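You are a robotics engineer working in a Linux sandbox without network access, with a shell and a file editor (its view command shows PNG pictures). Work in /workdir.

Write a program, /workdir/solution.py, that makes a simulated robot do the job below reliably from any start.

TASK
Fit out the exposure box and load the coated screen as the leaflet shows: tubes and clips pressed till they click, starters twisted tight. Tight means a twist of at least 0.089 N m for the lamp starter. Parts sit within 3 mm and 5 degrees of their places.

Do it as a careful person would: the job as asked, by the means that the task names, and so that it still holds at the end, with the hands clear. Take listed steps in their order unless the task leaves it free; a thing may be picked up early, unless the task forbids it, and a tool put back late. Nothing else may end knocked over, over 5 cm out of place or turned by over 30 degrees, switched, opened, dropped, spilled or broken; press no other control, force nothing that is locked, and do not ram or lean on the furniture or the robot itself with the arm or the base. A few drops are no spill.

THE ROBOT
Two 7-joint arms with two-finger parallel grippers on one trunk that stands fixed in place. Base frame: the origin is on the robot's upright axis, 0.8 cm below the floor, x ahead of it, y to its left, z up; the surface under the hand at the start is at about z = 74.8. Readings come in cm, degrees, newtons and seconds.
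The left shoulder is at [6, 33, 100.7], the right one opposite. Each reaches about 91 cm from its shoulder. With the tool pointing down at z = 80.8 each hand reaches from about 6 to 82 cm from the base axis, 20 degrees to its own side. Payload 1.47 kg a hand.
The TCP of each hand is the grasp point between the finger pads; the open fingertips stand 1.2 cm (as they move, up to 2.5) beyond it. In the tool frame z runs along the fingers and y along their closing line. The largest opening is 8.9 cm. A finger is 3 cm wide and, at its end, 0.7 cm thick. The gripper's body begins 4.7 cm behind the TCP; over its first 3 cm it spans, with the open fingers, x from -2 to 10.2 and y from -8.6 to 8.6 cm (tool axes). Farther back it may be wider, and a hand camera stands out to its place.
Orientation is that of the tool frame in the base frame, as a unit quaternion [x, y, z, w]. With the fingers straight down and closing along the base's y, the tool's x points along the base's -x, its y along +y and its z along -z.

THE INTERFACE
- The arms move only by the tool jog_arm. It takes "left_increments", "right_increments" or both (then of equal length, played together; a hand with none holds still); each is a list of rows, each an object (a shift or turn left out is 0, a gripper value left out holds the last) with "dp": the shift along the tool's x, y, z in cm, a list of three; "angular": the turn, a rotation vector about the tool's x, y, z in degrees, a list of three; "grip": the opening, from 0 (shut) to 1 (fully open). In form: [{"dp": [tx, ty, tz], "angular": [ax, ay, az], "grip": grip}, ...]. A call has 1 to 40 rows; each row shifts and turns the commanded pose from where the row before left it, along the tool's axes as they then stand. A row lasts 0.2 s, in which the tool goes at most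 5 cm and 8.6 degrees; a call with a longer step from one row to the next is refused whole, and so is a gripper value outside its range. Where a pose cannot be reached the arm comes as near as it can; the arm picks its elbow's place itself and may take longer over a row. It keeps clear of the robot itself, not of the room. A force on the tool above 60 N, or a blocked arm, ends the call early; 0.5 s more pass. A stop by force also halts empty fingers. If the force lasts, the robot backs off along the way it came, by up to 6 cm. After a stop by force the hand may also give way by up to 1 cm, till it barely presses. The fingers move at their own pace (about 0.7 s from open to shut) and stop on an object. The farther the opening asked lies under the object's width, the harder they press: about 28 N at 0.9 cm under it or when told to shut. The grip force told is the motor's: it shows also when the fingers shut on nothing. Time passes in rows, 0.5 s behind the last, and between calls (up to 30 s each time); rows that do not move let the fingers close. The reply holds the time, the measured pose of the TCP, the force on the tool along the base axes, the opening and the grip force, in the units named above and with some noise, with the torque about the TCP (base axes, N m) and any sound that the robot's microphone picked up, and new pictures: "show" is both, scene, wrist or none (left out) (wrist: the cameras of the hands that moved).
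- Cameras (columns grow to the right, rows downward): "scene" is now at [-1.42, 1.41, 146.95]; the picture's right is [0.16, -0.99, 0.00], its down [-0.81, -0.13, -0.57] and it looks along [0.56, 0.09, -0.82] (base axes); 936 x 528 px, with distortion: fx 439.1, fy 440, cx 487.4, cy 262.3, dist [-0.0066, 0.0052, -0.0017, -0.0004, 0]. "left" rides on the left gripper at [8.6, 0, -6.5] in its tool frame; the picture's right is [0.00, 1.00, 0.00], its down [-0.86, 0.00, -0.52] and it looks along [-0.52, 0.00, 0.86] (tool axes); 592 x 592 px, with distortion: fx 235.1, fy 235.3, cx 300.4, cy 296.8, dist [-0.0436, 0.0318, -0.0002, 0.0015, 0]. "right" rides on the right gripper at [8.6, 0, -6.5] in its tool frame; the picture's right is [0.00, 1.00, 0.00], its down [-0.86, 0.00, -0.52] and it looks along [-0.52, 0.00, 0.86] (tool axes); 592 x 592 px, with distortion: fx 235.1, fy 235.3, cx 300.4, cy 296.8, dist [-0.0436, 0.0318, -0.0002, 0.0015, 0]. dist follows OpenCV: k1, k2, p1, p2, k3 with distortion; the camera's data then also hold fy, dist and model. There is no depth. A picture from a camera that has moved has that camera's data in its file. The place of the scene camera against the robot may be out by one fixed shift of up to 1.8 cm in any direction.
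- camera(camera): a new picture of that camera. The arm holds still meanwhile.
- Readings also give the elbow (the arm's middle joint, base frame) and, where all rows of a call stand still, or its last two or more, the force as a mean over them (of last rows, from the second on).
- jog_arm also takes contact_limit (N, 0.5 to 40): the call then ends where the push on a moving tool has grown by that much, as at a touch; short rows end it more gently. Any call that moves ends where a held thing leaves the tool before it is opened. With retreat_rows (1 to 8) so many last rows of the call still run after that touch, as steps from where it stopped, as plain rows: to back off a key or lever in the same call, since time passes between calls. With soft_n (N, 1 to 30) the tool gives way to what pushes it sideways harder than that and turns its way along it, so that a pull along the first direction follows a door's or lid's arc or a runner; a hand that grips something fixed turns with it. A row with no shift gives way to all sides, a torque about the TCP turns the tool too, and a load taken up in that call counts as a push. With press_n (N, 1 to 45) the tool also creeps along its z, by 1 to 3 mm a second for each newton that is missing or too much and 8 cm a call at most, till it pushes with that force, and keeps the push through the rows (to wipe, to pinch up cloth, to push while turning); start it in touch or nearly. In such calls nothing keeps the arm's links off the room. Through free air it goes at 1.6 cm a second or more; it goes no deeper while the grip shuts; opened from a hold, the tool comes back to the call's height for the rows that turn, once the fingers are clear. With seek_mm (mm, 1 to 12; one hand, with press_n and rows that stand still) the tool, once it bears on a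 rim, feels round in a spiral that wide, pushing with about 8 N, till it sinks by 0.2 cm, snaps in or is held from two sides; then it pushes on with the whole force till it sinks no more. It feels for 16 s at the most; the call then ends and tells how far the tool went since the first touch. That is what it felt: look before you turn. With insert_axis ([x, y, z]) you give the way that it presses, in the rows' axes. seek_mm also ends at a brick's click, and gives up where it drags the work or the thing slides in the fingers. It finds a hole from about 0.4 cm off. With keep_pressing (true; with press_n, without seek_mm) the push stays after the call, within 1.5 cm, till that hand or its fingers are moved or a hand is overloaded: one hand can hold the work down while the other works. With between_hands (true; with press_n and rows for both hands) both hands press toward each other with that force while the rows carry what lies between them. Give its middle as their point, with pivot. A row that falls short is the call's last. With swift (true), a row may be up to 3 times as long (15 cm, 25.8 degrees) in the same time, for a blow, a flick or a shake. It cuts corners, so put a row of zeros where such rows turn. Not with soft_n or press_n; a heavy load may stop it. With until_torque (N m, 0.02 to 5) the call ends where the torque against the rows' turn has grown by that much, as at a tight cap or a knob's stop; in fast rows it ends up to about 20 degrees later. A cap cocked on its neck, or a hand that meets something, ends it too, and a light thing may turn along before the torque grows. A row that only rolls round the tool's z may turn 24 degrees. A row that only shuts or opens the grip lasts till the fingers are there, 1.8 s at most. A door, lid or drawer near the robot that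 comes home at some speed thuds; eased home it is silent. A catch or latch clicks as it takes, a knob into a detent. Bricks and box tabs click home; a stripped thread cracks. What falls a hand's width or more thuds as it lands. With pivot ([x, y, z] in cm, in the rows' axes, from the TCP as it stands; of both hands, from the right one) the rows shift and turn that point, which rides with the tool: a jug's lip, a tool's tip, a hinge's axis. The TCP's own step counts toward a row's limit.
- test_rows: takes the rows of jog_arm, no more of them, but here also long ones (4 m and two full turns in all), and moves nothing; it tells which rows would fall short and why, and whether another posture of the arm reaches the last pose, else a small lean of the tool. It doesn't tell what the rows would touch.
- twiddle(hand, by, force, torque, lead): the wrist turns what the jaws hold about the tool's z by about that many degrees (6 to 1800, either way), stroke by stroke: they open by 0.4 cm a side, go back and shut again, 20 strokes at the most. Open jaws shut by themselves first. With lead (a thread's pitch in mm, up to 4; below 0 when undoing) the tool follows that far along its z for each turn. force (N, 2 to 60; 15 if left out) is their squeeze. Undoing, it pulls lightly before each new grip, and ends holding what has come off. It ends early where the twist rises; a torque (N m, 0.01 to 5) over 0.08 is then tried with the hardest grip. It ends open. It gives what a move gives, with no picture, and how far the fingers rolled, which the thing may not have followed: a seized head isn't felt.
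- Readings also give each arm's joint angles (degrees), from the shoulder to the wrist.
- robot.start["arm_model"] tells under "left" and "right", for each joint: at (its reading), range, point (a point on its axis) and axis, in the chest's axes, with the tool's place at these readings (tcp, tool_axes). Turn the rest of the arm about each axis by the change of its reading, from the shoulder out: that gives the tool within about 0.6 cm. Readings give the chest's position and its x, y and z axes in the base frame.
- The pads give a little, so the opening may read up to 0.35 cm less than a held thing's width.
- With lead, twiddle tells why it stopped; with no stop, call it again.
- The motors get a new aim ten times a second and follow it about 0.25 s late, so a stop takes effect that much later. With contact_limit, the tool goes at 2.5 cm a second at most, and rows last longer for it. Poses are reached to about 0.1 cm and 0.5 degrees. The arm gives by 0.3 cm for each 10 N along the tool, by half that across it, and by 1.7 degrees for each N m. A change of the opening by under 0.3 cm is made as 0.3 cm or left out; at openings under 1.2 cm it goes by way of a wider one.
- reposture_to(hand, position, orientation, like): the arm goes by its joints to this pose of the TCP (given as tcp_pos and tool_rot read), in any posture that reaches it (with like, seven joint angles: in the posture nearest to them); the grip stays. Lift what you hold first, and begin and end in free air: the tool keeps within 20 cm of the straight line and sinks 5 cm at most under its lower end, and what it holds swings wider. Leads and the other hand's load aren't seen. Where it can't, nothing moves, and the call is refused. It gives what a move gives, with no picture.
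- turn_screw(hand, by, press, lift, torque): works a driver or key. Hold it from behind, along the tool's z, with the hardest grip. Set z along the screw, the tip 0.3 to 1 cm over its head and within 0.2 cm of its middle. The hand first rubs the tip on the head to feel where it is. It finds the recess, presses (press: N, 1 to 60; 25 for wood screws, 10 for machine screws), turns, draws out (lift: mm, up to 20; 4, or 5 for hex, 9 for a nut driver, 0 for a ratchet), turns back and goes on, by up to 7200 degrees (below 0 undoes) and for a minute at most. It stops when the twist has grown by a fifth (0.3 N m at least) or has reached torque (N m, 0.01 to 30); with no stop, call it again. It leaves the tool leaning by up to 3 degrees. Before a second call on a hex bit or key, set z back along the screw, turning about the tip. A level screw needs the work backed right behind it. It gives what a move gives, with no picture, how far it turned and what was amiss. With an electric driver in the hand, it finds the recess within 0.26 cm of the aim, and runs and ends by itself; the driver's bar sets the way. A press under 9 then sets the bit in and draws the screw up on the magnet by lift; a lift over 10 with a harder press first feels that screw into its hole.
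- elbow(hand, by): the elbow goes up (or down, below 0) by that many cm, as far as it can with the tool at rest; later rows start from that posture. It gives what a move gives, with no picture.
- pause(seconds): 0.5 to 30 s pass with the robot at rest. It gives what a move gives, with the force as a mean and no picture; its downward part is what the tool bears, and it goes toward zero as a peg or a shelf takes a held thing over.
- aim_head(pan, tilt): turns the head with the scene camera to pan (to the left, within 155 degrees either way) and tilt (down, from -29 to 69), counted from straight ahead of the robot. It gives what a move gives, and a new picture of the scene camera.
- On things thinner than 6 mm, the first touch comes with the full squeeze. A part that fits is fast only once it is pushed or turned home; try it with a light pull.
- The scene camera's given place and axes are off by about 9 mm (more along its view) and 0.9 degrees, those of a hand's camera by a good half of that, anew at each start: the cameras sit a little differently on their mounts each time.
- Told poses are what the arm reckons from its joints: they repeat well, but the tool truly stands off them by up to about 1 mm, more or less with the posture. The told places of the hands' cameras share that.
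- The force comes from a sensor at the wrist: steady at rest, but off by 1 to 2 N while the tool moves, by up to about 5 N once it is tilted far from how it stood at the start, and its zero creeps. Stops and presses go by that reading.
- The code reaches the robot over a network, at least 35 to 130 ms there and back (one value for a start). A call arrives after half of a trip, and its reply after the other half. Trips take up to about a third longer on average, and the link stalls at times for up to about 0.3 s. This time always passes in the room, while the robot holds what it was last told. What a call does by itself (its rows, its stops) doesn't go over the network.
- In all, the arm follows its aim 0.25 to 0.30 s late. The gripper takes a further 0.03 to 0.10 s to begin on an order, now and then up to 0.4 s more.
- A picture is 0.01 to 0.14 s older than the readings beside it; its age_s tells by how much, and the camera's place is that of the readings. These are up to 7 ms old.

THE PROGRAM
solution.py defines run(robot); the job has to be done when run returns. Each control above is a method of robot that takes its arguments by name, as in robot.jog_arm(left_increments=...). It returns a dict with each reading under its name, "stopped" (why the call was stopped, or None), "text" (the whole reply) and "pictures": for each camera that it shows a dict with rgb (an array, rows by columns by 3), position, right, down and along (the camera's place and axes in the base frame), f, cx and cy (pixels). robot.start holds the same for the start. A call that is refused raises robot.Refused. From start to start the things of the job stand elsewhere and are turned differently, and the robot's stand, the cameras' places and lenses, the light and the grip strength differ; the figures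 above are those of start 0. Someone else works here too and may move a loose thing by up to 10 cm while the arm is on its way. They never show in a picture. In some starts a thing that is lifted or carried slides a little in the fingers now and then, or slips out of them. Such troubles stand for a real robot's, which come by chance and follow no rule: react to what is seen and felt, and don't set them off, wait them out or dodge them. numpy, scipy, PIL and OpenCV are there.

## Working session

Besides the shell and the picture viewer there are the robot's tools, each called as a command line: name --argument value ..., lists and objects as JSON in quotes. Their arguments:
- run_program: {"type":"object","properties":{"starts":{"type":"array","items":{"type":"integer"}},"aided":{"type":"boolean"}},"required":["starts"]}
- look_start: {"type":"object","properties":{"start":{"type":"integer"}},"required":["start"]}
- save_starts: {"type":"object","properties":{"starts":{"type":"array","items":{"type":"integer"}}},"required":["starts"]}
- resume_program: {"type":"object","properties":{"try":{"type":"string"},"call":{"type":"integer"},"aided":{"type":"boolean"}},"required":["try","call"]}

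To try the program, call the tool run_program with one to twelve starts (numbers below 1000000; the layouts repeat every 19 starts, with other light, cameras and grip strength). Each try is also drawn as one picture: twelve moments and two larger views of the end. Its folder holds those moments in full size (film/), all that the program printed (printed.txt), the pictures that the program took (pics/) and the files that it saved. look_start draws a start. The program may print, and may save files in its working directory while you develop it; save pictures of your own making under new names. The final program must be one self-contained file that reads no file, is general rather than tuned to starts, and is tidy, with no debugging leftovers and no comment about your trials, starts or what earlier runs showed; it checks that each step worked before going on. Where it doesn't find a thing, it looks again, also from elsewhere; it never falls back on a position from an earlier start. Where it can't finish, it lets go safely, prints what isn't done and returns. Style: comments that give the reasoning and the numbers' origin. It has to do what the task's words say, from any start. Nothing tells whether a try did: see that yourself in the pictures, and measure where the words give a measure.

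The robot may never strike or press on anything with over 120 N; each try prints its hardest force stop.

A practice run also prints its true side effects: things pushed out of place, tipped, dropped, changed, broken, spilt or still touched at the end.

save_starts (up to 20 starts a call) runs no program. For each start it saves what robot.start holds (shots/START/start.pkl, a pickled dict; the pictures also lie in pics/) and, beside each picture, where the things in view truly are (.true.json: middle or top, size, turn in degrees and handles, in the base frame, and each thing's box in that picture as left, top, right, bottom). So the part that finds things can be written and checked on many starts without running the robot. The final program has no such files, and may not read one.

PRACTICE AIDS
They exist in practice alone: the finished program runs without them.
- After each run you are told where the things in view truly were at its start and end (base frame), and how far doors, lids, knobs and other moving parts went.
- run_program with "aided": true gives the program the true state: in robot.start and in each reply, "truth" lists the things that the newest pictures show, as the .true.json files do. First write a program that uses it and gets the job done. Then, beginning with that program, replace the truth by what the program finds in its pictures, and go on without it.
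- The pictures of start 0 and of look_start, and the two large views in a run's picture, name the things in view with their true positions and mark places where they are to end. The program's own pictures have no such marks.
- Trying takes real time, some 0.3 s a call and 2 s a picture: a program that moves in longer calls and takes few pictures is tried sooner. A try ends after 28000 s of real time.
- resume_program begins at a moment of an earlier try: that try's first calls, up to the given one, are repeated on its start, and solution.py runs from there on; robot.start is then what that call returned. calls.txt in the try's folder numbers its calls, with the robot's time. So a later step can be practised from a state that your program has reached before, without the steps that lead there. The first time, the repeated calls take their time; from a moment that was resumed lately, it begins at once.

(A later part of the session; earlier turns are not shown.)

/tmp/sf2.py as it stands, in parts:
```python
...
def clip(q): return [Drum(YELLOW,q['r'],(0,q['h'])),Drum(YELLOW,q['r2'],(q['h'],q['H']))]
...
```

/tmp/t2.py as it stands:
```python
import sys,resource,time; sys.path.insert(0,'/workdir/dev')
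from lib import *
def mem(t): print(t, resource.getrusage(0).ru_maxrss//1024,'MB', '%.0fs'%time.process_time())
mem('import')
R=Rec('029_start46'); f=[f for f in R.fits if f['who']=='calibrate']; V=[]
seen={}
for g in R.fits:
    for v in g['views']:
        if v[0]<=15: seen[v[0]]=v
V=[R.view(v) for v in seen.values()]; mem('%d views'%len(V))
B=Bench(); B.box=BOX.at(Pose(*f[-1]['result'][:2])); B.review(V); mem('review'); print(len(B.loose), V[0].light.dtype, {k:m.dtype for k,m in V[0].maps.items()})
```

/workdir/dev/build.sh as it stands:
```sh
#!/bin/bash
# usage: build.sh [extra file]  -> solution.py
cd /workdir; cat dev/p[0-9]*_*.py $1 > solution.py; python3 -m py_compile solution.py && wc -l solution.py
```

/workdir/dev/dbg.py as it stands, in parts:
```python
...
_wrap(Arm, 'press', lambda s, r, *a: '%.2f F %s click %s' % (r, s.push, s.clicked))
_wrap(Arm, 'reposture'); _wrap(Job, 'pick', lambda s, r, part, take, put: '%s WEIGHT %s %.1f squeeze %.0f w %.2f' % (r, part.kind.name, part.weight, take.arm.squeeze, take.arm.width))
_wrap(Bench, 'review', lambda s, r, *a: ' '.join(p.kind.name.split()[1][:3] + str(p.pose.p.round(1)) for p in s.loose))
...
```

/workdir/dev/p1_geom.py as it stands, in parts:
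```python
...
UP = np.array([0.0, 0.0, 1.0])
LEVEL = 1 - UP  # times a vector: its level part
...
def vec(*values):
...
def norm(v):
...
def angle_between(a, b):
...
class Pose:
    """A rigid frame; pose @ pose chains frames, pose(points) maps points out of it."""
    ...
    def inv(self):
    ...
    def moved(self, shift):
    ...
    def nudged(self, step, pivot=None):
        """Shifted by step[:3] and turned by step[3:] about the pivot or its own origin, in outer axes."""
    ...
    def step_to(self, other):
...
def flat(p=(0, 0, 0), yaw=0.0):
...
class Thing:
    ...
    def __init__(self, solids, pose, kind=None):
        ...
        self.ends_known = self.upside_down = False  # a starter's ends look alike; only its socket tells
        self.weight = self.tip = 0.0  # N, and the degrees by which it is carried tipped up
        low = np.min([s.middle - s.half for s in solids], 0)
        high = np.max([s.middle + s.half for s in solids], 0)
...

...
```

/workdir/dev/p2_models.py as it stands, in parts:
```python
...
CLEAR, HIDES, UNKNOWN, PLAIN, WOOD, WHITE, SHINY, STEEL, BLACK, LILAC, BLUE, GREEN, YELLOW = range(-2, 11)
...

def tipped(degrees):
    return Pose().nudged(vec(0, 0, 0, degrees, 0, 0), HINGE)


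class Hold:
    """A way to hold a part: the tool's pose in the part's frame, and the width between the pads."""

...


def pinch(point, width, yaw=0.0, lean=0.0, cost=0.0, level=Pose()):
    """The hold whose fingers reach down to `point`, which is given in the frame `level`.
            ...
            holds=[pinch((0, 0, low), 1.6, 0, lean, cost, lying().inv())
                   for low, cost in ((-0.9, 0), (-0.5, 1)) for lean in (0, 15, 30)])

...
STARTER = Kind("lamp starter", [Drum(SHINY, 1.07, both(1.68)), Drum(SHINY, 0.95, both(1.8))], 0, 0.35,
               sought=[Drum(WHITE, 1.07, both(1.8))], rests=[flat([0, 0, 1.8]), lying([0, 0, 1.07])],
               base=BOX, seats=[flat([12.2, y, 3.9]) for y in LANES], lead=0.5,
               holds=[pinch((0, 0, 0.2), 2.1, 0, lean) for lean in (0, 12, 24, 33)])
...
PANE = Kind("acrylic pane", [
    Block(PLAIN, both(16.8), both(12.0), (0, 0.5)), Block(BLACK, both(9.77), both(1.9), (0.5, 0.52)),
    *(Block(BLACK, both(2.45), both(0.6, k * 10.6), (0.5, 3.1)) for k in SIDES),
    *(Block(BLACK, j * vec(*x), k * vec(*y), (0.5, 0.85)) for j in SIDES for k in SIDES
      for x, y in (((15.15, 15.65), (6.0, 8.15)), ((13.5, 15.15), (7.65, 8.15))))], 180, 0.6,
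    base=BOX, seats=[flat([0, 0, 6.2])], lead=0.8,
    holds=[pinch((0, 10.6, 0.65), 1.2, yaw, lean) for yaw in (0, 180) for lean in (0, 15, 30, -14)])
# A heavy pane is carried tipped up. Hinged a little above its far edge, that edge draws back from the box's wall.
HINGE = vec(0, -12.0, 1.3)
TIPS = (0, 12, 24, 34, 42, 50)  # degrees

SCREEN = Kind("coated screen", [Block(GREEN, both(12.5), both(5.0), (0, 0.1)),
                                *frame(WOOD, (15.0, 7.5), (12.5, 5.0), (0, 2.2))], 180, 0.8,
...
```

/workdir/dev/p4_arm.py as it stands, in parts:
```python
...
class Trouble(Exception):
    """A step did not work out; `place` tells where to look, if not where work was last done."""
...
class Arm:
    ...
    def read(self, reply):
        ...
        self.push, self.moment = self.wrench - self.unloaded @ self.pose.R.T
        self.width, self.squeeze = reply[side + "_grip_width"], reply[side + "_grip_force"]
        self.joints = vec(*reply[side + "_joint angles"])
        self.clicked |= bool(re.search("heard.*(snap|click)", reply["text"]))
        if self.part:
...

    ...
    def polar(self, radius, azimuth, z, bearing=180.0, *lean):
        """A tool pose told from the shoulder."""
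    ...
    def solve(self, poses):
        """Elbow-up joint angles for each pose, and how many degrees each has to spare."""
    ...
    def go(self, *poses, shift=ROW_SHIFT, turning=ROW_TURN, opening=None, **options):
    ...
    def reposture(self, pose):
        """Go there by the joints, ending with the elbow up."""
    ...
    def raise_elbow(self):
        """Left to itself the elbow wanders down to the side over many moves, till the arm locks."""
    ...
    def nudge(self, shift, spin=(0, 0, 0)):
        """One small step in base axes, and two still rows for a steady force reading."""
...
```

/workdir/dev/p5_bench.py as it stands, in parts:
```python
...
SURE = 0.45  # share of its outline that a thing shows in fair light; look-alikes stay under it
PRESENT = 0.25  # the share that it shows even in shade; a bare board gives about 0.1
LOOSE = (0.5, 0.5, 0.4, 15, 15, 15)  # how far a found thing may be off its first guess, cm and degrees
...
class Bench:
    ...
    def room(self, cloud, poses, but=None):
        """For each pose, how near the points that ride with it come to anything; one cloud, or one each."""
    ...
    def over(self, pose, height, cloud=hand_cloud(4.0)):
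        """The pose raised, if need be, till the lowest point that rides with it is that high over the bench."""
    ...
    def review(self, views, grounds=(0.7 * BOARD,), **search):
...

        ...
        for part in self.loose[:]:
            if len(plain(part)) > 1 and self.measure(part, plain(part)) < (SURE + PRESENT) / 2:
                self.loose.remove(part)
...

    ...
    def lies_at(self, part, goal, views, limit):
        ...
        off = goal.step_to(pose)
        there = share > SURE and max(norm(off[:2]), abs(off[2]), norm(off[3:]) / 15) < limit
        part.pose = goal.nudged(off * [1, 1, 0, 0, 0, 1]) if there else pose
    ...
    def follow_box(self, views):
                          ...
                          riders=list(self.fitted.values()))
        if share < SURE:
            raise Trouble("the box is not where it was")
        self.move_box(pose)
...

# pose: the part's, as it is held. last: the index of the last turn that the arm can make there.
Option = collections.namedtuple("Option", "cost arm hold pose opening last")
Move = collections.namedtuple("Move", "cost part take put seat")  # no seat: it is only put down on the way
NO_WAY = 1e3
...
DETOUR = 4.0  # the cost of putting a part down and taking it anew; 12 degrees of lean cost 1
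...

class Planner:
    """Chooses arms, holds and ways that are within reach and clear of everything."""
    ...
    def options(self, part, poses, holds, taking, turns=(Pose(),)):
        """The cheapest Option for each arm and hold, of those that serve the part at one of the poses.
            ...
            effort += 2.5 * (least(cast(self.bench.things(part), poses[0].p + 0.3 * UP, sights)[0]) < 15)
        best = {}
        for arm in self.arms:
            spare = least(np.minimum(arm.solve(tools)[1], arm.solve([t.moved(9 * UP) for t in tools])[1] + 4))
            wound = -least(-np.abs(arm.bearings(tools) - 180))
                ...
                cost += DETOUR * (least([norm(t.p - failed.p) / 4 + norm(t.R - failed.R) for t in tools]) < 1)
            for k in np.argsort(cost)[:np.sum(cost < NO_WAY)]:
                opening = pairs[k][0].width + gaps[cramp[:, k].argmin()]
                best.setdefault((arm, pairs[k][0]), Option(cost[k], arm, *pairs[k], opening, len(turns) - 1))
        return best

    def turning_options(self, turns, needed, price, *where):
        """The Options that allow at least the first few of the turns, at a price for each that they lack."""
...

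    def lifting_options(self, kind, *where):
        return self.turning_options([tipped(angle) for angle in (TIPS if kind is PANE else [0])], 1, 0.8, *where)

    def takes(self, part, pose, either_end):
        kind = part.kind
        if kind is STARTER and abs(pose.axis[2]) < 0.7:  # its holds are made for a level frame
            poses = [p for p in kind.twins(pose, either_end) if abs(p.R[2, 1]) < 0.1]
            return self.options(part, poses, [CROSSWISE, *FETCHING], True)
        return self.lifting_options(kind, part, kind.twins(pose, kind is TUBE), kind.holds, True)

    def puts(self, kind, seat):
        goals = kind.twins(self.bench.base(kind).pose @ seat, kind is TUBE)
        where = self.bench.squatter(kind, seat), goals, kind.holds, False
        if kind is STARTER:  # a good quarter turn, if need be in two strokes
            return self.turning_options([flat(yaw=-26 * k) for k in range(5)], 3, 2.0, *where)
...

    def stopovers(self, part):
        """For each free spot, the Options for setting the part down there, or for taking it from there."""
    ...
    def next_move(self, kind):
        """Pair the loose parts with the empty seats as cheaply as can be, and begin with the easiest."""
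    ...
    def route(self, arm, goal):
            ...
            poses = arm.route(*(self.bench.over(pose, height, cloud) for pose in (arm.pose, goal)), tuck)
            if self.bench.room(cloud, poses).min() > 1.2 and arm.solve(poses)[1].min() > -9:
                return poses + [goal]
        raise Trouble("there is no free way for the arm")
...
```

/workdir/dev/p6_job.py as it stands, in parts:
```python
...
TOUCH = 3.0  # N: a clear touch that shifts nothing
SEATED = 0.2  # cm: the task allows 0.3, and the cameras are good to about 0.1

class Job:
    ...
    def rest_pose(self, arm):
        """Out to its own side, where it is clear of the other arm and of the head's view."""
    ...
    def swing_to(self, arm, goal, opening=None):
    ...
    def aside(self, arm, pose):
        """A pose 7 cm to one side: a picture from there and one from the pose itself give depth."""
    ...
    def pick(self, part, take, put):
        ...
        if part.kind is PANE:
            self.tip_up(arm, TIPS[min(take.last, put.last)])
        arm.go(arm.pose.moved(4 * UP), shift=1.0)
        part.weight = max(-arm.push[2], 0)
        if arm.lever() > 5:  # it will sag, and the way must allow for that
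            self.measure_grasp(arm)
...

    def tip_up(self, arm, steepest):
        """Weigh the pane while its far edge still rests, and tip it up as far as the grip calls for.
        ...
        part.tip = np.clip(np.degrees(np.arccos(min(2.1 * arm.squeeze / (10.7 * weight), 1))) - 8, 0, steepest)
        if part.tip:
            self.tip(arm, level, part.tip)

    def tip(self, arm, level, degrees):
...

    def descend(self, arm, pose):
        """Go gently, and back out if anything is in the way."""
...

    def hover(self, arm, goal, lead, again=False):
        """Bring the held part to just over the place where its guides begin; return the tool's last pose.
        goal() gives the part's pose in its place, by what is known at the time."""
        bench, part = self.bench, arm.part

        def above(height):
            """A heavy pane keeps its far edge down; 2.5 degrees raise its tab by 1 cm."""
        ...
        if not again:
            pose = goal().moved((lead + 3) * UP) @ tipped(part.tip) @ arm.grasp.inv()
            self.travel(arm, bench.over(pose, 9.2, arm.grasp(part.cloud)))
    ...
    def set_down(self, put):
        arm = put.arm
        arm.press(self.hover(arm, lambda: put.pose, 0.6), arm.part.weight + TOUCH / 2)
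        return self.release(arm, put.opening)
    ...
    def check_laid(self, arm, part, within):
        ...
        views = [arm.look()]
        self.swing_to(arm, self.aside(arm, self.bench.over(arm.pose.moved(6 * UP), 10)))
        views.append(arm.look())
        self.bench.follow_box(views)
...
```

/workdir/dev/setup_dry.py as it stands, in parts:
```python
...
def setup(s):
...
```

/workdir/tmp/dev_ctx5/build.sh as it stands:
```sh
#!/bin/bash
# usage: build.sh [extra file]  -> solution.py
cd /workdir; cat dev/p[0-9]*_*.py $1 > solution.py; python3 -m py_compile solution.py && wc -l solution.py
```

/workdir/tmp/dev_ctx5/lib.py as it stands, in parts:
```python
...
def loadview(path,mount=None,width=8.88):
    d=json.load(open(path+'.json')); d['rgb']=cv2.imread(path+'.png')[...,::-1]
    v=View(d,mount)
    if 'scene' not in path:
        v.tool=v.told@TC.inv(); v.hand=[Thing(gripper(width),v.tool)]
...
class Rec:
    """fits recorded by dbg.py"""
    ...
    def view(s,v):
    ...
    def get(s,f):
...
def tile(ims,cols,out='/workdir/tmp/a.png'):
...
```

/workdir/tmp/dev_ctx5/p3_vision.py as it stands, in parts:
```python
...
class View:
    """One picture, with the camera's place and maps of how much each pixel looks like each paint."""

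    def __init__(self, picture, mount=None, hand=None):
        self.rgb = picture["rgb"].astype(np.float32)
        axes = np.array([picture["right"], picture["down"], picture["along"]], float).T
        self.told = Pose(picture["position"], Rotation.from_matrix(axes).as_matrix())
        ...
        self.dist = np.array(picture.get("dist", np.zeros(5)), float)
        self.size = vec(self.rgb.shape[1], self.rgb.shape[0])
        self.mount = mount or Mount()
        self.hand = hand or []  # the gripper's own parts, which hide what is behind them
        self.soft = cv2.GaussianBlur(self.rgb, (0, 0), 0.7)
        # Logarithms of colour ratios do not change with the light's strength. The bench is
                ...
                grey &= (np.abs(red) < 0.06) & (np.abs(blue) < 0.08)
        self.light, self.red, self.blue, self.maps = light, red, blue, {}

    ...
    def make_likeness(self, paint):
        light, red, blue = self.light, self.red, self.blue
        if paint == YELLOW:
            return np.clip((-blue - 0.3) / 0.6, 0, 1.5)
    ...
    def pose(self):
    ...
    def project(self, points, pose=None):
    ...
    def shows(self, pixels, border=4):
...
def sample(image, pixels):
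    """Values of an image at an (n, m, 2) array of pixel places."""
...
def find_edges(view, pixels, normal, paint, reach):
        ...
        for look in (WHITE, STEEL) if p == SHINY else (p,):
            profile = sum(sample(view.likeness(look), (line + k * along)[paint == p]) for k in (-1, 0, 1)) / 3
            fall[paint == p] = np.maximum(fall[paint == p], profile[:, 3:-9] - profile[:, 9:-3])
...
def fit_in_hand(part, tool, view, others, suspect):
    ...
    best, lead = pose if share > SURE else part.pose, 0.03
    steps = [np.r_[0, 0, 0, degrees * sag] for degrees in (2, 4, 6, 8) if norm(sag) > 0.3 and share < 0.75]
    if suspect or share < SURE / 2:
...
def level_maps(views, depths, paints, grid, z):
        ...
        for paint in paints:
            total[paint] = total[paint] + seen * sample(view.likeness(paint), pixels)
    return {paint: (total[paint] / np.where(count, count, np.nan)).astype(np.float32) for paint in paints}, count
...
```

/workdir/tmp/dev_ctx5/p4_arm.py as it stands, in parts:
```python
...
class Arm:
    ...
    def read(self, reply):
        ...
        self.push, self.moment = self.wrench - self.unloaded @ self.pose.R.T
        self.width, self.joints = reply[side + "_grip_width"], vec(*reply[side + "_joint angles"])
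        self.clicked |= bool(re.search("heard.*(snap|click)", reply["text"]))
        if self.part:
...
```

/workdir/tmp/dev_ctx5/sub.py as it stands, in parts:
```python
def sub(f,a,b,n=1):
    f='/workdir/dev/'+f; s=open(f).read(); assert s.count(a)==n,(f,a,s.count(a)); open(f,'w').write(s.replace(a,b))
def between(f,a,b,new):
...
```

```bash
cd /workdir && cat > /tmp/e4.py <<'E'
import sys; sys.path.insert(0,'/workdir/dev')
from sub import *
f='p3_vision.py'
sub(f,'''with the camera's place and maps of how much each pixel looks like each paint."""''','''with the camera's place and how much each pixel looks like each paint."""''')
sub(f,'''        self.rgb = picture["rgb"].astype(np.float32)
''','')
sub(f,'''        self.size = vec(self.rgb.shape[1], self.rgb.shape[0])
''','''        self.size = vec(*picture["rgb"].shape[1::-1])
''')
sub(f,'cv2.GaussianBlur(self.rgb,','cv2.GaussianBlur(picture["rgb"].astype(np.float32),')
between(f,'''        self.light, self.red, self.blue, self.maps''','''        if paint == YELLOW:''','''        self.tones = np.dstack([light, red, blue])

    def likeness(self, paint, pixels):
        """A measure that rises by about 1 from the usual surroundings into this paint."""
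        light, red, blue = cv2.split(sample(self.tones, pixels))
''')
sub(f,'sample(view.likeness(look), (line + k * along)[paint == p])','view.likeness(look, (line + k * along)[paint == p])')
sub(f,'sample(view.likeness(paint), pixels)','view.likeness(paint, pixels)')
sub('lib.py',"    v=View(d,mount)\n","    v=View(d,mount); v.rgb=d['rgb']\n")
E
python3 /tmp/e4.py; python3 /tmp/t2.py 2>&1 | head -3; for s in 44 49 59; do awk "/===== acr/{f=1;next} /=====/{f=0} f" data/029_start$s/log.txt | grep -E "pick|=> [tTFw]|TROUBLE|in hand|fit exposure box [12]|STOP|short" | head -$([ $s = 59 ] && echo 32 || echo 14) | cut -c1-170 | sed 's/was err.*now//'; echo; done
```

```text
import 79 MB 1s
14 views 225 MB 1s
review 249 MB 19s
[33 86 p15]  pick acrylic pane@[51.76 62.14 75.45] opt(left c1.2 lean0 op2.8 [51.76 62.14 75.45]) opt(left c3.5 lean0 op2.8 [54.87 21.5  81.13])
[49 138 p17]    => w 1.20 F [-0.3 -2.6 -0.5] j [-14.  44. -16.  85.  13.  53.  51.]
[51 144 p17]    => F [ 0.54  0.18 -9.82] M [-0.07 -0.65 -0.03] w 1.29
[53 146 p18]   in hand acrylic pane step [-0.06 -0.02 -0.16] [-2.9 -0.1  0.1] share 0.77  err [ 0.01 -0.12 -0.06] tilt 35
[53 146 p18]   => True WEIGHT acrylic pane 10.8 squeeze 28 w 1.29
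[56 162 p18]    => F [-0.56 -0.31 -7.77] M [0.26 0.35 0.09] w 1.23
[57 163 p19]   in hand acrylic pane step [0. 0. 0.] [ 0. -0.  0.] share 0.16  err [-0.05 -0.    0.27] tilt 8
[57 163 p19]   fit exposure box 1 step [-0.05 -0.1  -0.04 -0.    0.   -0.15] share 0.71 err [ 0.02 -0.1  -0.01]
[58 166 p19]   STOPPED jog_arm  the force on the tool changed by as much as was asked; the commanded 
[59 166 p20]   in hand acrylic pane step [-0. -0. -0.] [ 0. -0.  0.] share 0.16  err [0.01 0.02 0.26] tilt 2
[59 166 p20]   fit exposure box 2 step [-0.01 -0.01 -0.02 -0.    0.    0.02] share 0.64 err [ 0.02 -0.11 -0.03]
[80 192 p20]    => False off [ 0.05 -0.04  0.66] F [ 2.37 -4.3  11.43] M [ 0.3   0.21 -0.09] 
[81 194 p20]   STOPPED jog_arm  the force on the tool changed by as much as was asked; the commanded 
[82 194 p20]   TROUBLE something is in the hand's way

[33 86 p15]  pick acrylic pane@[30.55 62.   73.65] opt(left c1.4 lean14 op2.8 [30.55 62.   73.65]) opt(left c3.1 lean14 op2.8 [46.95 26.7  79.26])
[48 135 p17]    => w 1.20 F [-0.6 -0.1  0.5] j [-38.  -0. -28. 154.  14.  38.  27.]
[50 142 p17]    => F [  0.78   0.35 -12.2 ] M [-0.16  0.57 -0.03] w 1.20
[52 145 p18]   in hand acrylic pane step [ 0.   -0.01  0.01] [ 1.1 -0.2  0. ] share 0.81  err [-0.05  0.    0.06] tilt 51
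[52 145 p18]   => True WEIGHT acrylic pane 13.0 squeeze 28 w 1.20
[55 163 p18]    => F [-0.85  0.6  -7.21] M [ 0.16 -0.27 -0.13] w 1.20
[56 163 p19]   in hand acrylic pane step [ 0.    0.01 -0.  ] [-0.6 -0.3  0. ] share 0.83  err [-0.03  0.04  0.03] tilt 10
[56 163 p19]   fit exposure box 1 step [-0.11  0.04  0.02  0.    0.    0.04] share 0.65 err [-0.05  0.04 -0.02]
[58 166 p20]   in hand acrylic pane step [ 0.01 -0.    0.  ] [-0.2  0.1  0. ] share 0.85  err [0.02 0.02 0.03] tilt 3
[58 166 p20]   fit exposure box 2 step [ 0.02 -0.05  0.01 -0.    0.   -0.03] share 0.65 err [-0.03 -0.01 -0.  ]
[83 196 p20]    => True off [-0.03  0.08  0.01] F [-2.59 -0.2  17.57] M [-0.93  0.43  0.06] 
[91 205 p22]    fit exposure box 2 step [-0.01 -0.04  0.01 -0.    0.    0.01] share 0.67 err [-0.04 -0.05  0.01]

[34 95 p15]  pick acrylic pane@[64.71 69.69 75.34] opt(left c3.3 lean0 op2.8 [64.71 69.69 75.34]) opt(left c1.7 lean0 op2.8 [62.94 26.43 80.93])
[49 146 p17]    => w 1.19 F [-0.4  0.3 -0.2] j [-18.  45. -27.  87.  24.  54.  23.]
[51 150 p17]    => F [ 0.28  0.2  -7.55] M [-0.05  0.67 -0.03] w 1.19
[53 153 p18]   in hand acrylic pane step [-0.1  -0.01  0.32] [3.9 0.4 0.1] share 0.86  err [-0.09 -0.06  0.06] tilt 16
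[53 153 p18]   => True WEIGHT acrylic pane 8.7 squeeze 28 w 1.36
[54 158 p18]   STOPPED jog_arm  the held thing left the tool; the commanded pose is now the measured 
[54 158 p18]   TROUBLE the acrylic pane slipped out of the fingers
[60 178 p21]  pick acrylic pane@[75.37 54.23 77.41] opt(left c4.1 lean9 op2.8 [75.37 54.23 77.41]) opt(left c1.7 lean0 op2.8 [62.84 24.32 80.93])
[74 201 p23]    => w 1.19 F [-0.4 -0.   0.1] j [ -3.  42. -25.  93.  32.  44.  33.]
[76 205 p23]    => F [ 0.33 -0.11 -7.95] M [ 0.15  0.79 -0.03] w 1.39
[78 208 p24]   in hand acrylic pane step [-0.  0.  0.] [ 0.  0. -0.] share 0.06  err [ 0.58 -0.12  3.21] tilt 18
[78 208 p24]   => True WEIGHT acrylic pane 8.2 squeeze 28 w 1.77
[79 212 p24]   STOPPED jog_arm  the held thing left the tool; the commanded pose is now the measured 
[79 212 p24]   TROUBLE the acrylic pane slipped out of the fingers
[86 234 p27]  pick acrylic pane@[77.84 52.52 77.58] opt(left c4.4 lean10 op2.8 [77.84 52.52 77.58]) opt(left c1.7 lean0 op2.8 [62.84 24.32 80.93])
[100 263 p29]    => w 1.19 F [-1.1  0.1 -0.2] j [ -24.   41.    4.   92.    5.   38. -128.]
[102 267 p29]    => F [ 0.1   0.3  -7.98] M [0.15 0.77 0.02] w 1.45
[104 270 p30]   in hand acrylic pane step [0.02 0.01 0.14] [-10.    0.    0.1] share 0.87  err [-0.03  0.04 -0.04] tilt 11
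[104 270 p30]   => True WEIGHT acrylic pane 8.4 squeeze 28 w 1.57
[106 280 p30]    => F [-1.7  -4.6  -5.28] M [-0.51  0.06  0.07] w 1.57
[107 281 p31]   in hand acrylic pane step [-0.02  0.01  0.01] [-0.9 -0.3  0. ] share 0.79  err [-0.01  0.07 -0.05] tilt 10
[107 281 p31]   fit exposure box 1 step [ 0.06  0.06 -0.01 -0.   -0.    0.02] share 0.20 err [ 0.2   0.78 -0.07]
[107 281 p31]   TROUBLE the box is not where it was
[108 283 p31]   STOPPED jog_arm  the force on the tool changed by as much as was asked; the commanded 
[109 285 p31]    => F [-5.4  1.9  0.6] M [-0.59  0.22  0.24] w 1.48
[119 307 p34]  pick acrylic pane@[62.8  23.65 81.04] opt(left c5.1 lean0 op1.8 [62.8  23.65 81.04]) opt(left c5.7 lean0 op2.8 [62.84 24.32 80.93])
[133 329 p36]    => w 1.19 F [0.1 0.  0.2] j [  7.  31. -10.  96.   6.  54. -18.]
[135 336 p36]    => F [ 1.43  0.21 -8.46] M [ 0.34 -0.01  0.13] w 1.19
[137 339 p37]   in hand acrylic pane step [-0.   -0.01  0.01] [ 1.2 -0.4 -0. ] share 0.82  err [-0.07 -0.04  0.07] tilt 51
[137 339 p37]   => True WEIGHT acrylic pane 8.0 squeeze 28 w 1.19
[139 346 p37]    => F [-0.91  1.05 -5.67] M [ 0.25 -0.18 -0.15] w 1.19
[140 348 p38]   in hand acrylic pane step [ 0. -0.  0.] [-0.3 -0.1 -0. ] share 0.80  err [0.04 0.03 0.06] tilt 10
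```

```bash
cd /workdir && cat > dev/x3.py <<'E'

np.set_printoptions(linewidth=200, precision=0, suppress=True)
def run(robot):
    job = Job(robot); a, b = job.arms
    b.reposture(job.rest_pose(b))
    for radius, bearing, lean in ((55, 90, 0), (55, 97, 0), (55, 110, 0), (55, 70, 0), (55, 83, 0), (55, 130, 0), (55, 50, 0), (70, 100, 0), (70, 75, 0), (70, 60, 30), (70, 120, 30), (40, 80, 0)):
        tool = a.polar(radius, 35, 98, bearing, 0, lean)
        a.reposture(tool)
        H = [h for h in (pinch((0, 10.6, 0.65), 1.2, yaw, lean) for yaw in (0, 180))]
        h = min(H, key=lambda h: norm((tool @ h.tool.inv()).p - a.shoulder)); level = tool @ h.tool.inv()
        print('--', radius, bearing, lean, a.joints); worst = 0; last = 0; t0 = None
        for ang in (14, 28, 42, 56, 42, 28, 14, 0):
            r = a.go(*(level @ tipped(x) @ h.tool for x in np.linspace(last, ang, 8)[1:]), shift=1.0); last = ang
            m = a.pose.step_to(level @ tipped(ang) @ h.tool); worst = max(worst, norm(m[:3]), norm(m[3:]) / 3); t0 = t0 or r['time_s']
            if ang in (56, 0): print('   ', ang, a.joints, 'worst %.2f t %.0f' % (worst, r['time_s'] - t0), 'short' * ('short' in r['text']), *a.solve([a.pose]) if ang else '')
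E
dev/build.sh dev/x3.py
```

```text
1791 solution.py
```

run_program --starts '[0]' --aided true

```text
start 0: the program crashed; ended at 125 s after 65 calls; force stops 0; side effects: none; picture: runs/030_start0/film.png
truly, at the start (base frame, cm): exposure box middle [46.5, 22.0, 78.7], turned -6.0 degrees; acrylic pane middle [35.3, 63.0, 77.0], turned -90.0 degrees; coated screen middle [67.6, 64.8, 76.5], turned 40.0 degrees; pressure pad middle [65.3, -19.4, 78.2], turned 102.0 degrees; steel weight middle [50.3, -0.9, 78.6], turned 90.0 degrees; steel weight middle [50.3, -8.9, 78.6], turned 90.0 degrees; lamp tube middle [28.7, -11.3, 76.7], turned -90.0 degrees; lamp tube middle [33.4, -11.3, 76.7], turned -90.0 degrees; lamp tube middle [38.1, -11.3, 76.7], turned -90.0 degrees; lamp starter middle [55.2, -17.6, 76.5], turned 155.0 degrees; lamp starter middle [44.1, -5.3, 77.2], turned 90.0 degrees; lamp starter middle [45.1, -9.1, 76.5], turned -77.0 degrees; pane clip middle [42.7, -15.7, 76.4], turned 90.0 degrees; pane clip middle [44.0, -22.9, 76.4], turned 90.0 degrees; pane clip middle [50.6, -16.6, 76.4], turned 90.0 degrees; pane clip middle [54.7, -31.6, 75.8], turned -8.0 degrees
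truly, at the end (base frame, cm): exposure box middle [46.5, 22.0, 78.7], turned -6.0 degrees; acrylic pane middle [35.3, 63.0, 77.0], turned -90.0 degrees; coated screen middle [67.6, 64.8, 76.5], turned 40.0 degrees; pressure pad middle [65.3, -19.4, 78.2], turned 102.0 degrees; steel weight middle [50.3, -0.9, 78.6], turned 90.0 degrees; steel weight middle [50.3, -8.9, 78.6], turned 90.0 degrees; lamp tube middle [28.7, -11.3, 76.7], turned -90.0 degrees; lamp tube middle [33.4, -11.3, 76.7], turned -90.0 degrees; lamp tube middle [38.1, -11.3, 76.7], turned -90.0 degrees; lamp starter middle [55.2, -17.6, 76.5], turned 155.0 degrees; lamp starter middle [44.1, -5.3, 77.2], turned 90.0 degrees; lamp starter middle [45.1, -9.1, 76.5], turned -77.0 degrees; pane clip middle [42.7, -15.7, 76.4], turned 90.0 degrees; pane clip middle [44.0, -22.9, 76.4], turned 90.0 degrees; pane clip middle [50.6, -16.6, 76.4], turned 90.0 degrees; pane clip middle [54.7, -31.6, 75.8], turned -8.0 degrees
orst 0.16 t 14 
-- 55 97 0 [-31.  15.  -4.  96.   1.  69. -84.]
    56 [-38. -43.   5. 149. -15.  19. -69.] worst 0.16 t 6  [[-32. -42.   0. 148. -24.  20. -62.]] [2.]
    0 [-32.  15.  -3.  96.   1.  69. -84.] worst 0.16 t 14 
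-- 55 110 0 [-31.  15.  -4.  96.   1.  69. -71.]
    56 [-38. -39.  12. 142. -36.  30. -36.] worst 0.08 t 6  [[-21. -37.   0. 141. -50.  37. -26.]] [19.]
    0 [-33.  15.  -3.  96.   0.  69. -70.] worst 0.15 t 14 
-- 55 70 0 [ -36.   15.    1.   96.   -0.   69. -110.]
    56 [ -31.  -39.  -13.  142.   34.   30. -143.] worst 0.14 t 6  [[ -49.  -37.    0.  140.   50.   37. -153.]] [10.]
    0 [ -33.   15.   -2.   96.    0.   69. -110.] worst 0.14 t 14 
-- 55 83 0 [-32.  15.  -3.  96.   1.  69. -98.]
    56 [ -31.  -43.   -6.  148.   12.   20. -109.] worst 0.14 t 6  [[ -38.  -43.    0.  148.   23.   21. -117.]] [3.]
    0 [-32.  15.  -3.  96.   1.  69. -98.] worst 0.17 t 14 
-- 55 130 0 [-32.  15.  -3.  96.   1.  69. -51.]
    56 [-26. -22.  16. 125. -52.  60.  -4.] worst 0.08 t 6  [[ -5. -21.   0. 124. -58.  66.  -0.]] [45.]
    0 [-33.  15.  -3.  96.   1.  69. -50.] worst 0.15 t 14 
-- 55 50 0 [ -36.   15.    1.   96.   -0.   69. -130.]
    56 [ -39.  -23.  -20.  125.   50.   59. -175.] worst 0.15 t 6  [[ -65.  -21.    0.  124.   58.   66. -180.]] [-17.]
    0 [ -31.   15.   -4.   96.    1.   69. -131.] worst 0.15 t 14 
Traceback (most recent call last):
  File "solution.py", line 1784, in run
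    a.reposture(tool)
    ~~~~~~~~~~~^^^^^^
  File "solution.py", line 860, in reposture
    self.read(self.robot.reposture_to(hand=self.side, position=pose.p.tolist(),
              ~~~~~~~~~~~~~~~~~~~~~~~^^^^^^^^^^^^^^^^^^^^^^^^^^^^^^^^^^^^^^^^^^
Refused: it found no way there; nothing moved
```

```bash
cd /workdir && python3 - <<'E'
s=open('dev/x3.py').read()
s=s.replace("((55, 90, 0), (55, 97, 0), (55, 110, 0), (55, 70, 0), (55, 83, 0), (55, 130, 0), (55, 50, 0), (70, 100, 0), (70, 75, 0), (70, 60, 30), (70, 120, 30), (40, 80, 0))","((68, 90, 0), (68, 97, 0), (68, 110, 0), (68, 70, 0), (68, 83, 0), (77, 130, 0), (77, 130, 15), (77, 50, 15), (77, 50, 30))")
s=s.replace("a.reposture(tool)","a.go(a.polar(55,35,102,120)); a.reposture(a.polar(55,35,102,120)); a.go(tool); a.raise_elbow()")
s=s.replace("print('--', radius, bearing, lean, a.joints)","print('--', radius, bearing, lean, '%.1f' % norm(a.pose.p-tool.p), a.joints[3])")
s=s.replace("if ang in (56, 0): print('   ', ang, a.joints, 'worst %.2f t %.0f' % (worst, r['time_s'] - t0), 'short' * ('short' in r['text']), *a.solve([a.pose]) if ang else '')","if ang in (56, 0): print(ang, *a.joints.astype(int), 'worst %.2f' % worst, a.solve([a.pose])[1])")
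open('dev/x3.py','w').write(s)
E
dev/build.sh dev/x3.py
```

```text
1791 solution.py
```

run_program --starts '[0]' --aided true

```text
start 0: the program ran to its end; ended at 183 s after 100 calls; force stops 0; side effects: none; picture: runs/031_start0/film.png
truly, at the start (base frame, cm): exposure box middle [46.5, 22.0, 78.7], turned -6.0 degrees; acrylic pane middle [35.3, 63.0, 77.0], turned -90.0 degrees; coated screen middle [67.6, 64.8, 76.5], turned 40.0 degrees; pressure pad middle [65.3, -19.4, 78.2], turned 102.0 degrees; steel weight middle [50.3, -0.9, 78.6], turned 90.0 degrees; steel weight middle [50.3, -8.9, 78.6], turned 90.0 degrees; lamp tube middle [28.7, -11.3, 76.7], turned -90.0 degrees; lamp tube middle [33.4, -11.3, 76.7], turned -90.0 degrees; lamp tube middle [38.1, -11.3, 76.7], turned -90.0 degrees; lamp starter middle [55.2, -17.6, 76.5], turned 155.0 degrees; lamp starter middle [44.1, -5.3, 77.2], turned 90.0 degrees; lamp starter middle [45.1, -9.1, 76.5], turned -77.0 degrees; pane clip middle [42.7, -15.7, 76.4], turned 90.0 degrees; pane clip middle [44.0, -22.9, 76.4], turned 90.0 degrees; pane clip middle [50.6, -16.6, 76.4], turned 90.0 degrees; pane clip middle [54.7, -31.6, 75.8], turned -8.0 degrees
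truly, at the end (base frame, cm): exposure box middle [46.5, 22.0, 78.7], turned -6.0 degrees; acrylic pane middle [35.3, 63.0, 77.0], turned -90.0 degrees; coated screen middle [67.6, 64.8, 76.5], turned 40.0 degrees; pressure pad middle [65.3, -19.4, 78.2], turned 102.0 degrees; steel weight middle [50.3, -0.9, 78.6], turned 90.0 degrees; steel weight middle [50.3, -8.9, 78.6], turned 90.0 degrees; lamp tube middle [28.7, -11.3, 76.7], turned -90.0 degrees; lamp tube middle [33.4, -11.3, 76.7], turned -90.0 degrees; lamp tube middle [38.1, -11.3, 76.7], turned -90.0 degrees; lamp starter middle [55.2, -17.6, 76.5], turned 155.0 degrees; lamp starter middle [44.1, -5.3, 77.2], turned 90.0 degrees; lamp starter middle [45.1, -9.1, 76.5], turned -77.0 degrees; pane clip middle [42.7, -15.7, 76.4], turned 90.0 degrees; pane clip middle [44.0, -22.9, 76.4], turned 90.0 degrees; pane clip middle [50.6, -16.6, 76.4], turned 90.0 degrees; pane clip middle [54.7, -31.6, 75.8], turned -8.0 degrees
-- 68 90 0 0.2 39.0
56 -36 -15 2 129 1 10 -91 worst 0.23 [-8.]
0 -35 51 1 38 -1 89 -89 worst 0.23 [-3.]
-- 68 97 0 0.2 38.5
56 -36 -14 1 127 -26 13 -59 worst 0.15 [-5.]
0 -34 51 0 37 0 90 -83 worst 0.15 [-4.]
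-- 68 110 0 0.3 37.7
56 -26 -11 0 119 -52 29 -24 worst 0.28 [12.]
0 -34 51 0 38 0 90 -70 worst 0.28 [-4.]
-- 68 70 0 0.1 38.4
56 -49 -11 5 119 54 30 -156 worst 0.21 [7.]
0 -37 51 7 38 -5 89 -108 worst 0.21 [-3.]
-- 68 83 0 0.1 39.5
56 -38 -14 3 127 31 13 -124 worst 0.15 [-5.]
0 -36 50 4 39 -3 89 -95 worst 0.19 [-2.]
-- 77 130 0 9.3 27.3
56 0 19 -20 81 -48 53 -13 worst 10.94 [39.]
0 -25 57 -8 20 -11 83 -44 worst 10.94 [-17.]
-- 77 130 15 5.4 27.8
56 -9 11 -15 95 -50 33 -13 worst 6.17 [18.]
0 -35 60 1 19 1 79 -51 worst 6.17 [-18.]
-- 77 50 15 10.8 21.9
56 -79 36 38 62 34 71 -160 worst 16.22 [-5.]
0 -55 56 18 20 26 90 -143 worst 16.22 [-19.]
-- 77 50 30 11.9 22.7
56 -52 55 23 25 8 98 -115 worst 20.49 [-20.]
0 -61 59 38 19 12 98 -135 worst 20.49 [-20.]
```

```bash
cd /workdir && cat > /tmp/e5.py <<'E'
import sys; sys.path.insert(0,'/workdir/dev')
from sub import *
between('p2_models.py','def tipped(degrees):','class Hold:','')
between('p2_models.py','# A heavy pane is carried tipped up.','SCREEN = Kind','''HINGE = vec(0, -12.0, 1.3)  # a little above the edge far from the held tab, so that this draws back from the box's wall


def tipped(degrees, slide=0.0):
    """The pane tipped up like a lid. To save reach, its far edge may slide after the hand, in cm a degree."""
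    return Pose().nudged(vec(0, slide * max(degrees - 10, 0), 0, degrees, 0, 0), HINGE)


''')
sub('p2_models.py','(0, 15, 30, -14)','(0, 15, 30)')
sub('p1_geom.py','''        self.weight = self.tip = 0.0  # N, and the degrees by which it is carried tipped up
''','''        self.weight = self.tip = 0.0  # what the hand bears of it (N), and the degrees by which it is carried tipped up
''')
sub('p4_arm.py','''        self.width, self.squeeze = reply[side + "_grip_width"], reply[side + "_grip_force"]
        self.joints = vec(*reply[side + "_joint angles"])
''','''        self.width, self.joints = reply[side + "_grip_width"], vec(*reply[side + "_joint angles"])
''')
sub('dbg.py',"%.1f squeeze %.0f w %.2f' % (r, part.kind.name, part.weight, take.arm.squeeze, take","%.1f w %.2f' % (r, part.kind.name, part.weight, take")
sub('p5_bench.py','''# pose: the part's, as it is held. last: the index of the last turn that the arm can make there.
Option = collections.namedtuple("Option", "cost arm hold pose opening last")
''','''# pose: the part's, as it is held. tip, slide: how far and in which way the arm can tip the pane up there.
Option = collections.namedtuple("Option", "cost arm hold pose opening tip slide", defaults=(0, 0))
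''')
sub('p5_bench.py',', opening, len(turns) - 1))',', opening))')
between('p5_bench.py','''    def turning_options''','''    def takes''','''    def lifting_options(self, kind, *where):
        """The pane's weight is only known once it is held, so holds that can tip it up far are preferred."""
        if kind is not PANE:
            return self.options(*where)
        return cheapest((key, option._replace(cost=option.cost + (58 - tip) / 4 + slide, tip=tip, slide=slide))
                        for tip, slide in ((0, 0), *itertools.product((58, 46, 34), (0, 0.2, 0.42)))
                        for key, option in self.options(*where, [tipped(tip * k / 4, slide) for k in range(5)]).items())

    def twisting_options(self, *where):
        """A starter needs a good quarter turn, if need be in two strokes."""
        return cheapest((key, option._replace(cost=option.cost + price)) for n, price in ((5, 0), (3, DETOUR))
                        for key, option in self.options(*where, [flat(yaw=-26 * k) for k in range(n)]).items())

''')
between('p5_bench.py','''        if kind is STARTER:  # a good quarter''','''    def stopovers''','''        return self.twisting_options(*where) if kind is STARTER else self.lifting_options(kind, *where)

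''')
sub('p5_bench.py','''class Planner:''','''def cheapest(pairs):
    """Of pairs of a key and an Option, a dict of the cheapest Option for each key."""
    return dict(sorted(pairs, key=lambda pair: -pair[1].cost))


class Planner:''')
sub('p5_bench.py','''        best = {}
        for arm in self.arms:
            spare''','''        usable = []
        for arm in self.arms:
            spare''')
between('p5_bench.py','''            for k in np.argsort(cost)[:np.sum''','''    def lifting_options''','''            for k in np.flatnonzero(cost < NO_WAY):
                hold, pose = pairs[k]
                usable.append(((arm, hold), Option(cost[k], arm, hold, pose, hold.width + gaps[cramp[:, k].argmin()])))
        return cheapest(usable)

''')
sub('p5_bench.py','''            if self.bench.room(cloud, poses).min() > 1.2 and arm.solve(poses)[1].min() > -9:
''','''            spare = arm.solve([arm.pose, *poses])[1]
            if self.bench.room(cloud, poses).min() > 1.2 and spare.min() >= min(spare[0] - 2, -9):
''')
sub('p5_bench.py','''PRESENT = 0.25''','''LIKELY = 0.35
PRESENT = 0.25''')
sub('p5_bench.py','(SURE + PRESENT) / 2','LIKELY'); sub('p6_job.py','(SURE + PRESENT) / 2','LIKELY')
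sub('p5_bench.py','''        if share < SURE:
            raise Trouble("the box''','''        if share < LIKELY:
            raise Trouble("the box''')
sub('p5_bench.py','there = share > SURE and','there = share > PRESENT and')
f='p6_job.py'
sub(f,'self.tip_up(arm, TIPS[min(take.last, put.last)])','self.tip_up(arm, min(take.tip, put.tip), take.slide)')
sub(f,'part.weight = max(-arm.push[2], 0)\n','part.weight = max(-arm.push[2], 0) * (0.6 if part.tip else 1)  # a lid\'s far edge bears the rest\n')
between(f,'    def tip_up(','    def descend(','''    def tip_up(self, arm, steepest, slide):
        """Weigh the pane while its far edge still rests, and tip it up till the fingers can bear its leverage.

        Its middle lies 10.7 cm from the pads, 8 degrees below the level."""
        part, level = arm.part, arm.part.pose
        arm.nudge(0.8 * UP)
        about_edge = 100 * arm.moment + np.cross(arm.pose.p - level(HINGE * LEVEL), arm.push)
        weight = max(about_edge @ level.R[:, 0] / HINGE[1], 1.0)
        part.tip = np.clip(np.degrees(np.arccos(min(BEARABLE / (10.7 * weight), 1))) - 8, 0, steepest)
        if part.tip:
            self.tip(arm, level, part.tip, slide)

    def tip(self, arm, level, degrees, slide=0.0):
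        """Turn the held pane like a lid, till it stands at that angle over its level pose."""
        now = angle_between(arm.part.pose.axis, level.axis)
        angles = np.linspace(now, degrees, 2 + int(abs(now - degrees) / 2))
        arm.go(*(level @ tipped(angle, slide) @ arm.grasp.inv() for angle in angles), shift=1.0)

''')
sub(f,'''SEATED = 0.2''','''BEARABLE = 50  # N cm; a moment of 70 or more prises the fingers open
SEATED = 0.2''')
sub(f,'''    def hover(self, arm, goal, lead, again=False):''','''    def hover(self, put, goal, lead, again=False):''')
sub(f,'''        bench, part = self.bench, arm.part

        def above''','''        bench, arm, part = self.bench, put.arm, put.arm.part

        def above''')
sub(f,'''@ tipped(part.tip) @ arm''','''@ tipped(part.tip, put.slide) @ arm''')
sub(f,'''            if part.tip:
                self.tip(arm, goal(), 10)
''','''        if part.tip:
            self.tip(arm, goal(), 10, put.slide)
''')
sub(f,'self.hover(arm,','self.hover(put,',2)
sub(f,'''        self.swing_to(arm, self.aside(arm, self.bench.over(arm.pose.moved(6 * UP), 10)))
''','''        raised = self.bench.over(arm.pose.moved(4 * UP), 13)
        arm.go(raised, self.aside(arm, raised), shift=2.0)
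''')
sub('p3_vision.py','for degrees in (2, 4, 6, 8) if','for degrees in (-4, -2, 2, 4, 6, 8) if')
E
python3 /tmp/e5.py; export OMP_NUM_THREADS=1 OPENBLAS_NUM_THREADS=1; cat > /tmp/t1.py <<'E'
import sys; sys.path.insert(0,'/workdir/dev')
from setup_dry import *
for s in range(19):
    J,B,P=setup(s); t=time.time(); m=P.next_move(PANE)
    print('%d: c%.0f l%.0f %d/%.1f %d/%.1f %s %.0fs'%(s,m.cost,angle_between(m.take.hold.tool.axis,-UP),m.take.tip,m.take.slide,m.put.tip,m.put.slide,'' if m.seat else '>',time.time()-t),end=' | ')
E
python3 /tmp/t1.py; echo; grep -A22 "slipped" data/029_start53/log.txt | grep -v "fit pane\|fit lamp" | cut -c1-170; grep "find steel" data/029_start53/log.txt | head -5
```

```text
0: c3 l0 58/0.0 58/0.0  1s | 1: c4 l0 58/0.2 58/0.2  1s | 2: c6 l15 58/0.4 58/0.0  1s | 3: c5 l0 46/0.4 58/0.0  1s | 4: c5 l15 58/0.4 58/0.0  1s | 5: c4 l0 58/0.4 58/0.2  1s | 6: c3 l0 58/0.4 58/0.4  1s | 7: c4 l0 58/0.2 58/0.4  1s | 8: c4 l0 58/0.2 58/0.4  1s | 9: c4 l0 58/0.0 58/0.2  1s | 10: c3 l0 58/0.2 58/0.2  1s | 11: c5 l0 58/0.0 58/0.2  1s | 12: c3 l0 58/0.2 58/0.0  1s | 13: c6 l15 58/0.4 58/0.4  1s | 14: c3 l0 58/0.0 58/0.4  1s | 15: c3 l0 58/0.2 58/0.2  1s | 16: c3 l0 58/0.0 58/0.0  1s | 17: c4 l0 58/0.0 58/0.0  1s | 18: c3 l0 58/0.2 58/0.2  1s | 
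[247 423 p43]   TROUBLE the steel weight slipped out of the fingers
[247 423 p43]  empty_hands
[247 423 p43]  look_again steel weight
[256 451 p46]   review  
[256 451 p46]    fit exposure box 3 step [ 0.04  0.03  0.   -0.   -0.   -0.05] share 0.63 err [ 0.13  0.06 -0.01]
[34 90 p15]    find steel weight 2 [0.74 0.72 0.23 0.2  0.19 0.17 0.15]
[256 451 p46]    find steel weight 0 [0.23 0.23 0.19 0.18 0.17 0.17 0.16]
[290 542 p60]    find steel weight 0 [0.18 0.16 0.16 0.16 0.16 0.15 0.15]
[298 577 p63]    find steel weight 0 [0.24 0.2  0.2  0.18 0.18 0.18 0.18]
[332 668 p77]    find steel weight 0 [0.2  0.16 0.16 0.15 0.14 0.14 0.13]
```

```bash
cd /workdir && export OMP_NUM_THREADS=1; cat > /tmp/t3.py <<'E'
import sys; sys.path.insert(0,'/workdir/dev')
from lib import *
R=Rec('029_start53'); f=[f for f in R.fits if f['n']==256][0]; t,V,O,Ri=R.get(f)
print([x for x in f['truth'] if 'weight' in x['name']])
g=[f for f in R.fits if f['n']==290][0]; V2=R.get(g)[1]
c=vec(66.6,-5.5,76.7); ims=[]
for v in V+V2:
    if v.shows(v.project(c)): ims.append(cv2.resize(cv2.getRectSubPix(v.rgb[...,::-1].copy(),(90,90),tuple(map(float,v.project(c)))),None,fx=2,fy=2,interpolation=cv2.INTER_CUBIC))
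tile(ims[:10],5)
E
python3 /tmp/t3.py
```

```text
[{'name': 'steel weight', 'centre': [66.6, -5.5, 76.7], 'size': [4.4, 4.4, 6.3], 'yaw': -139.0, 'tilt': 54, 'foot_top_z': [72.4, 81.0]}, {'name': 'steel weight', 'centre': [51.5, 12.7, 86.2], 'size': [4.4, 4.4, 6.3], 'yaw': 114.0, 'tilt': 0, 'foot_top_z': [83.0, 89.3]}]
```

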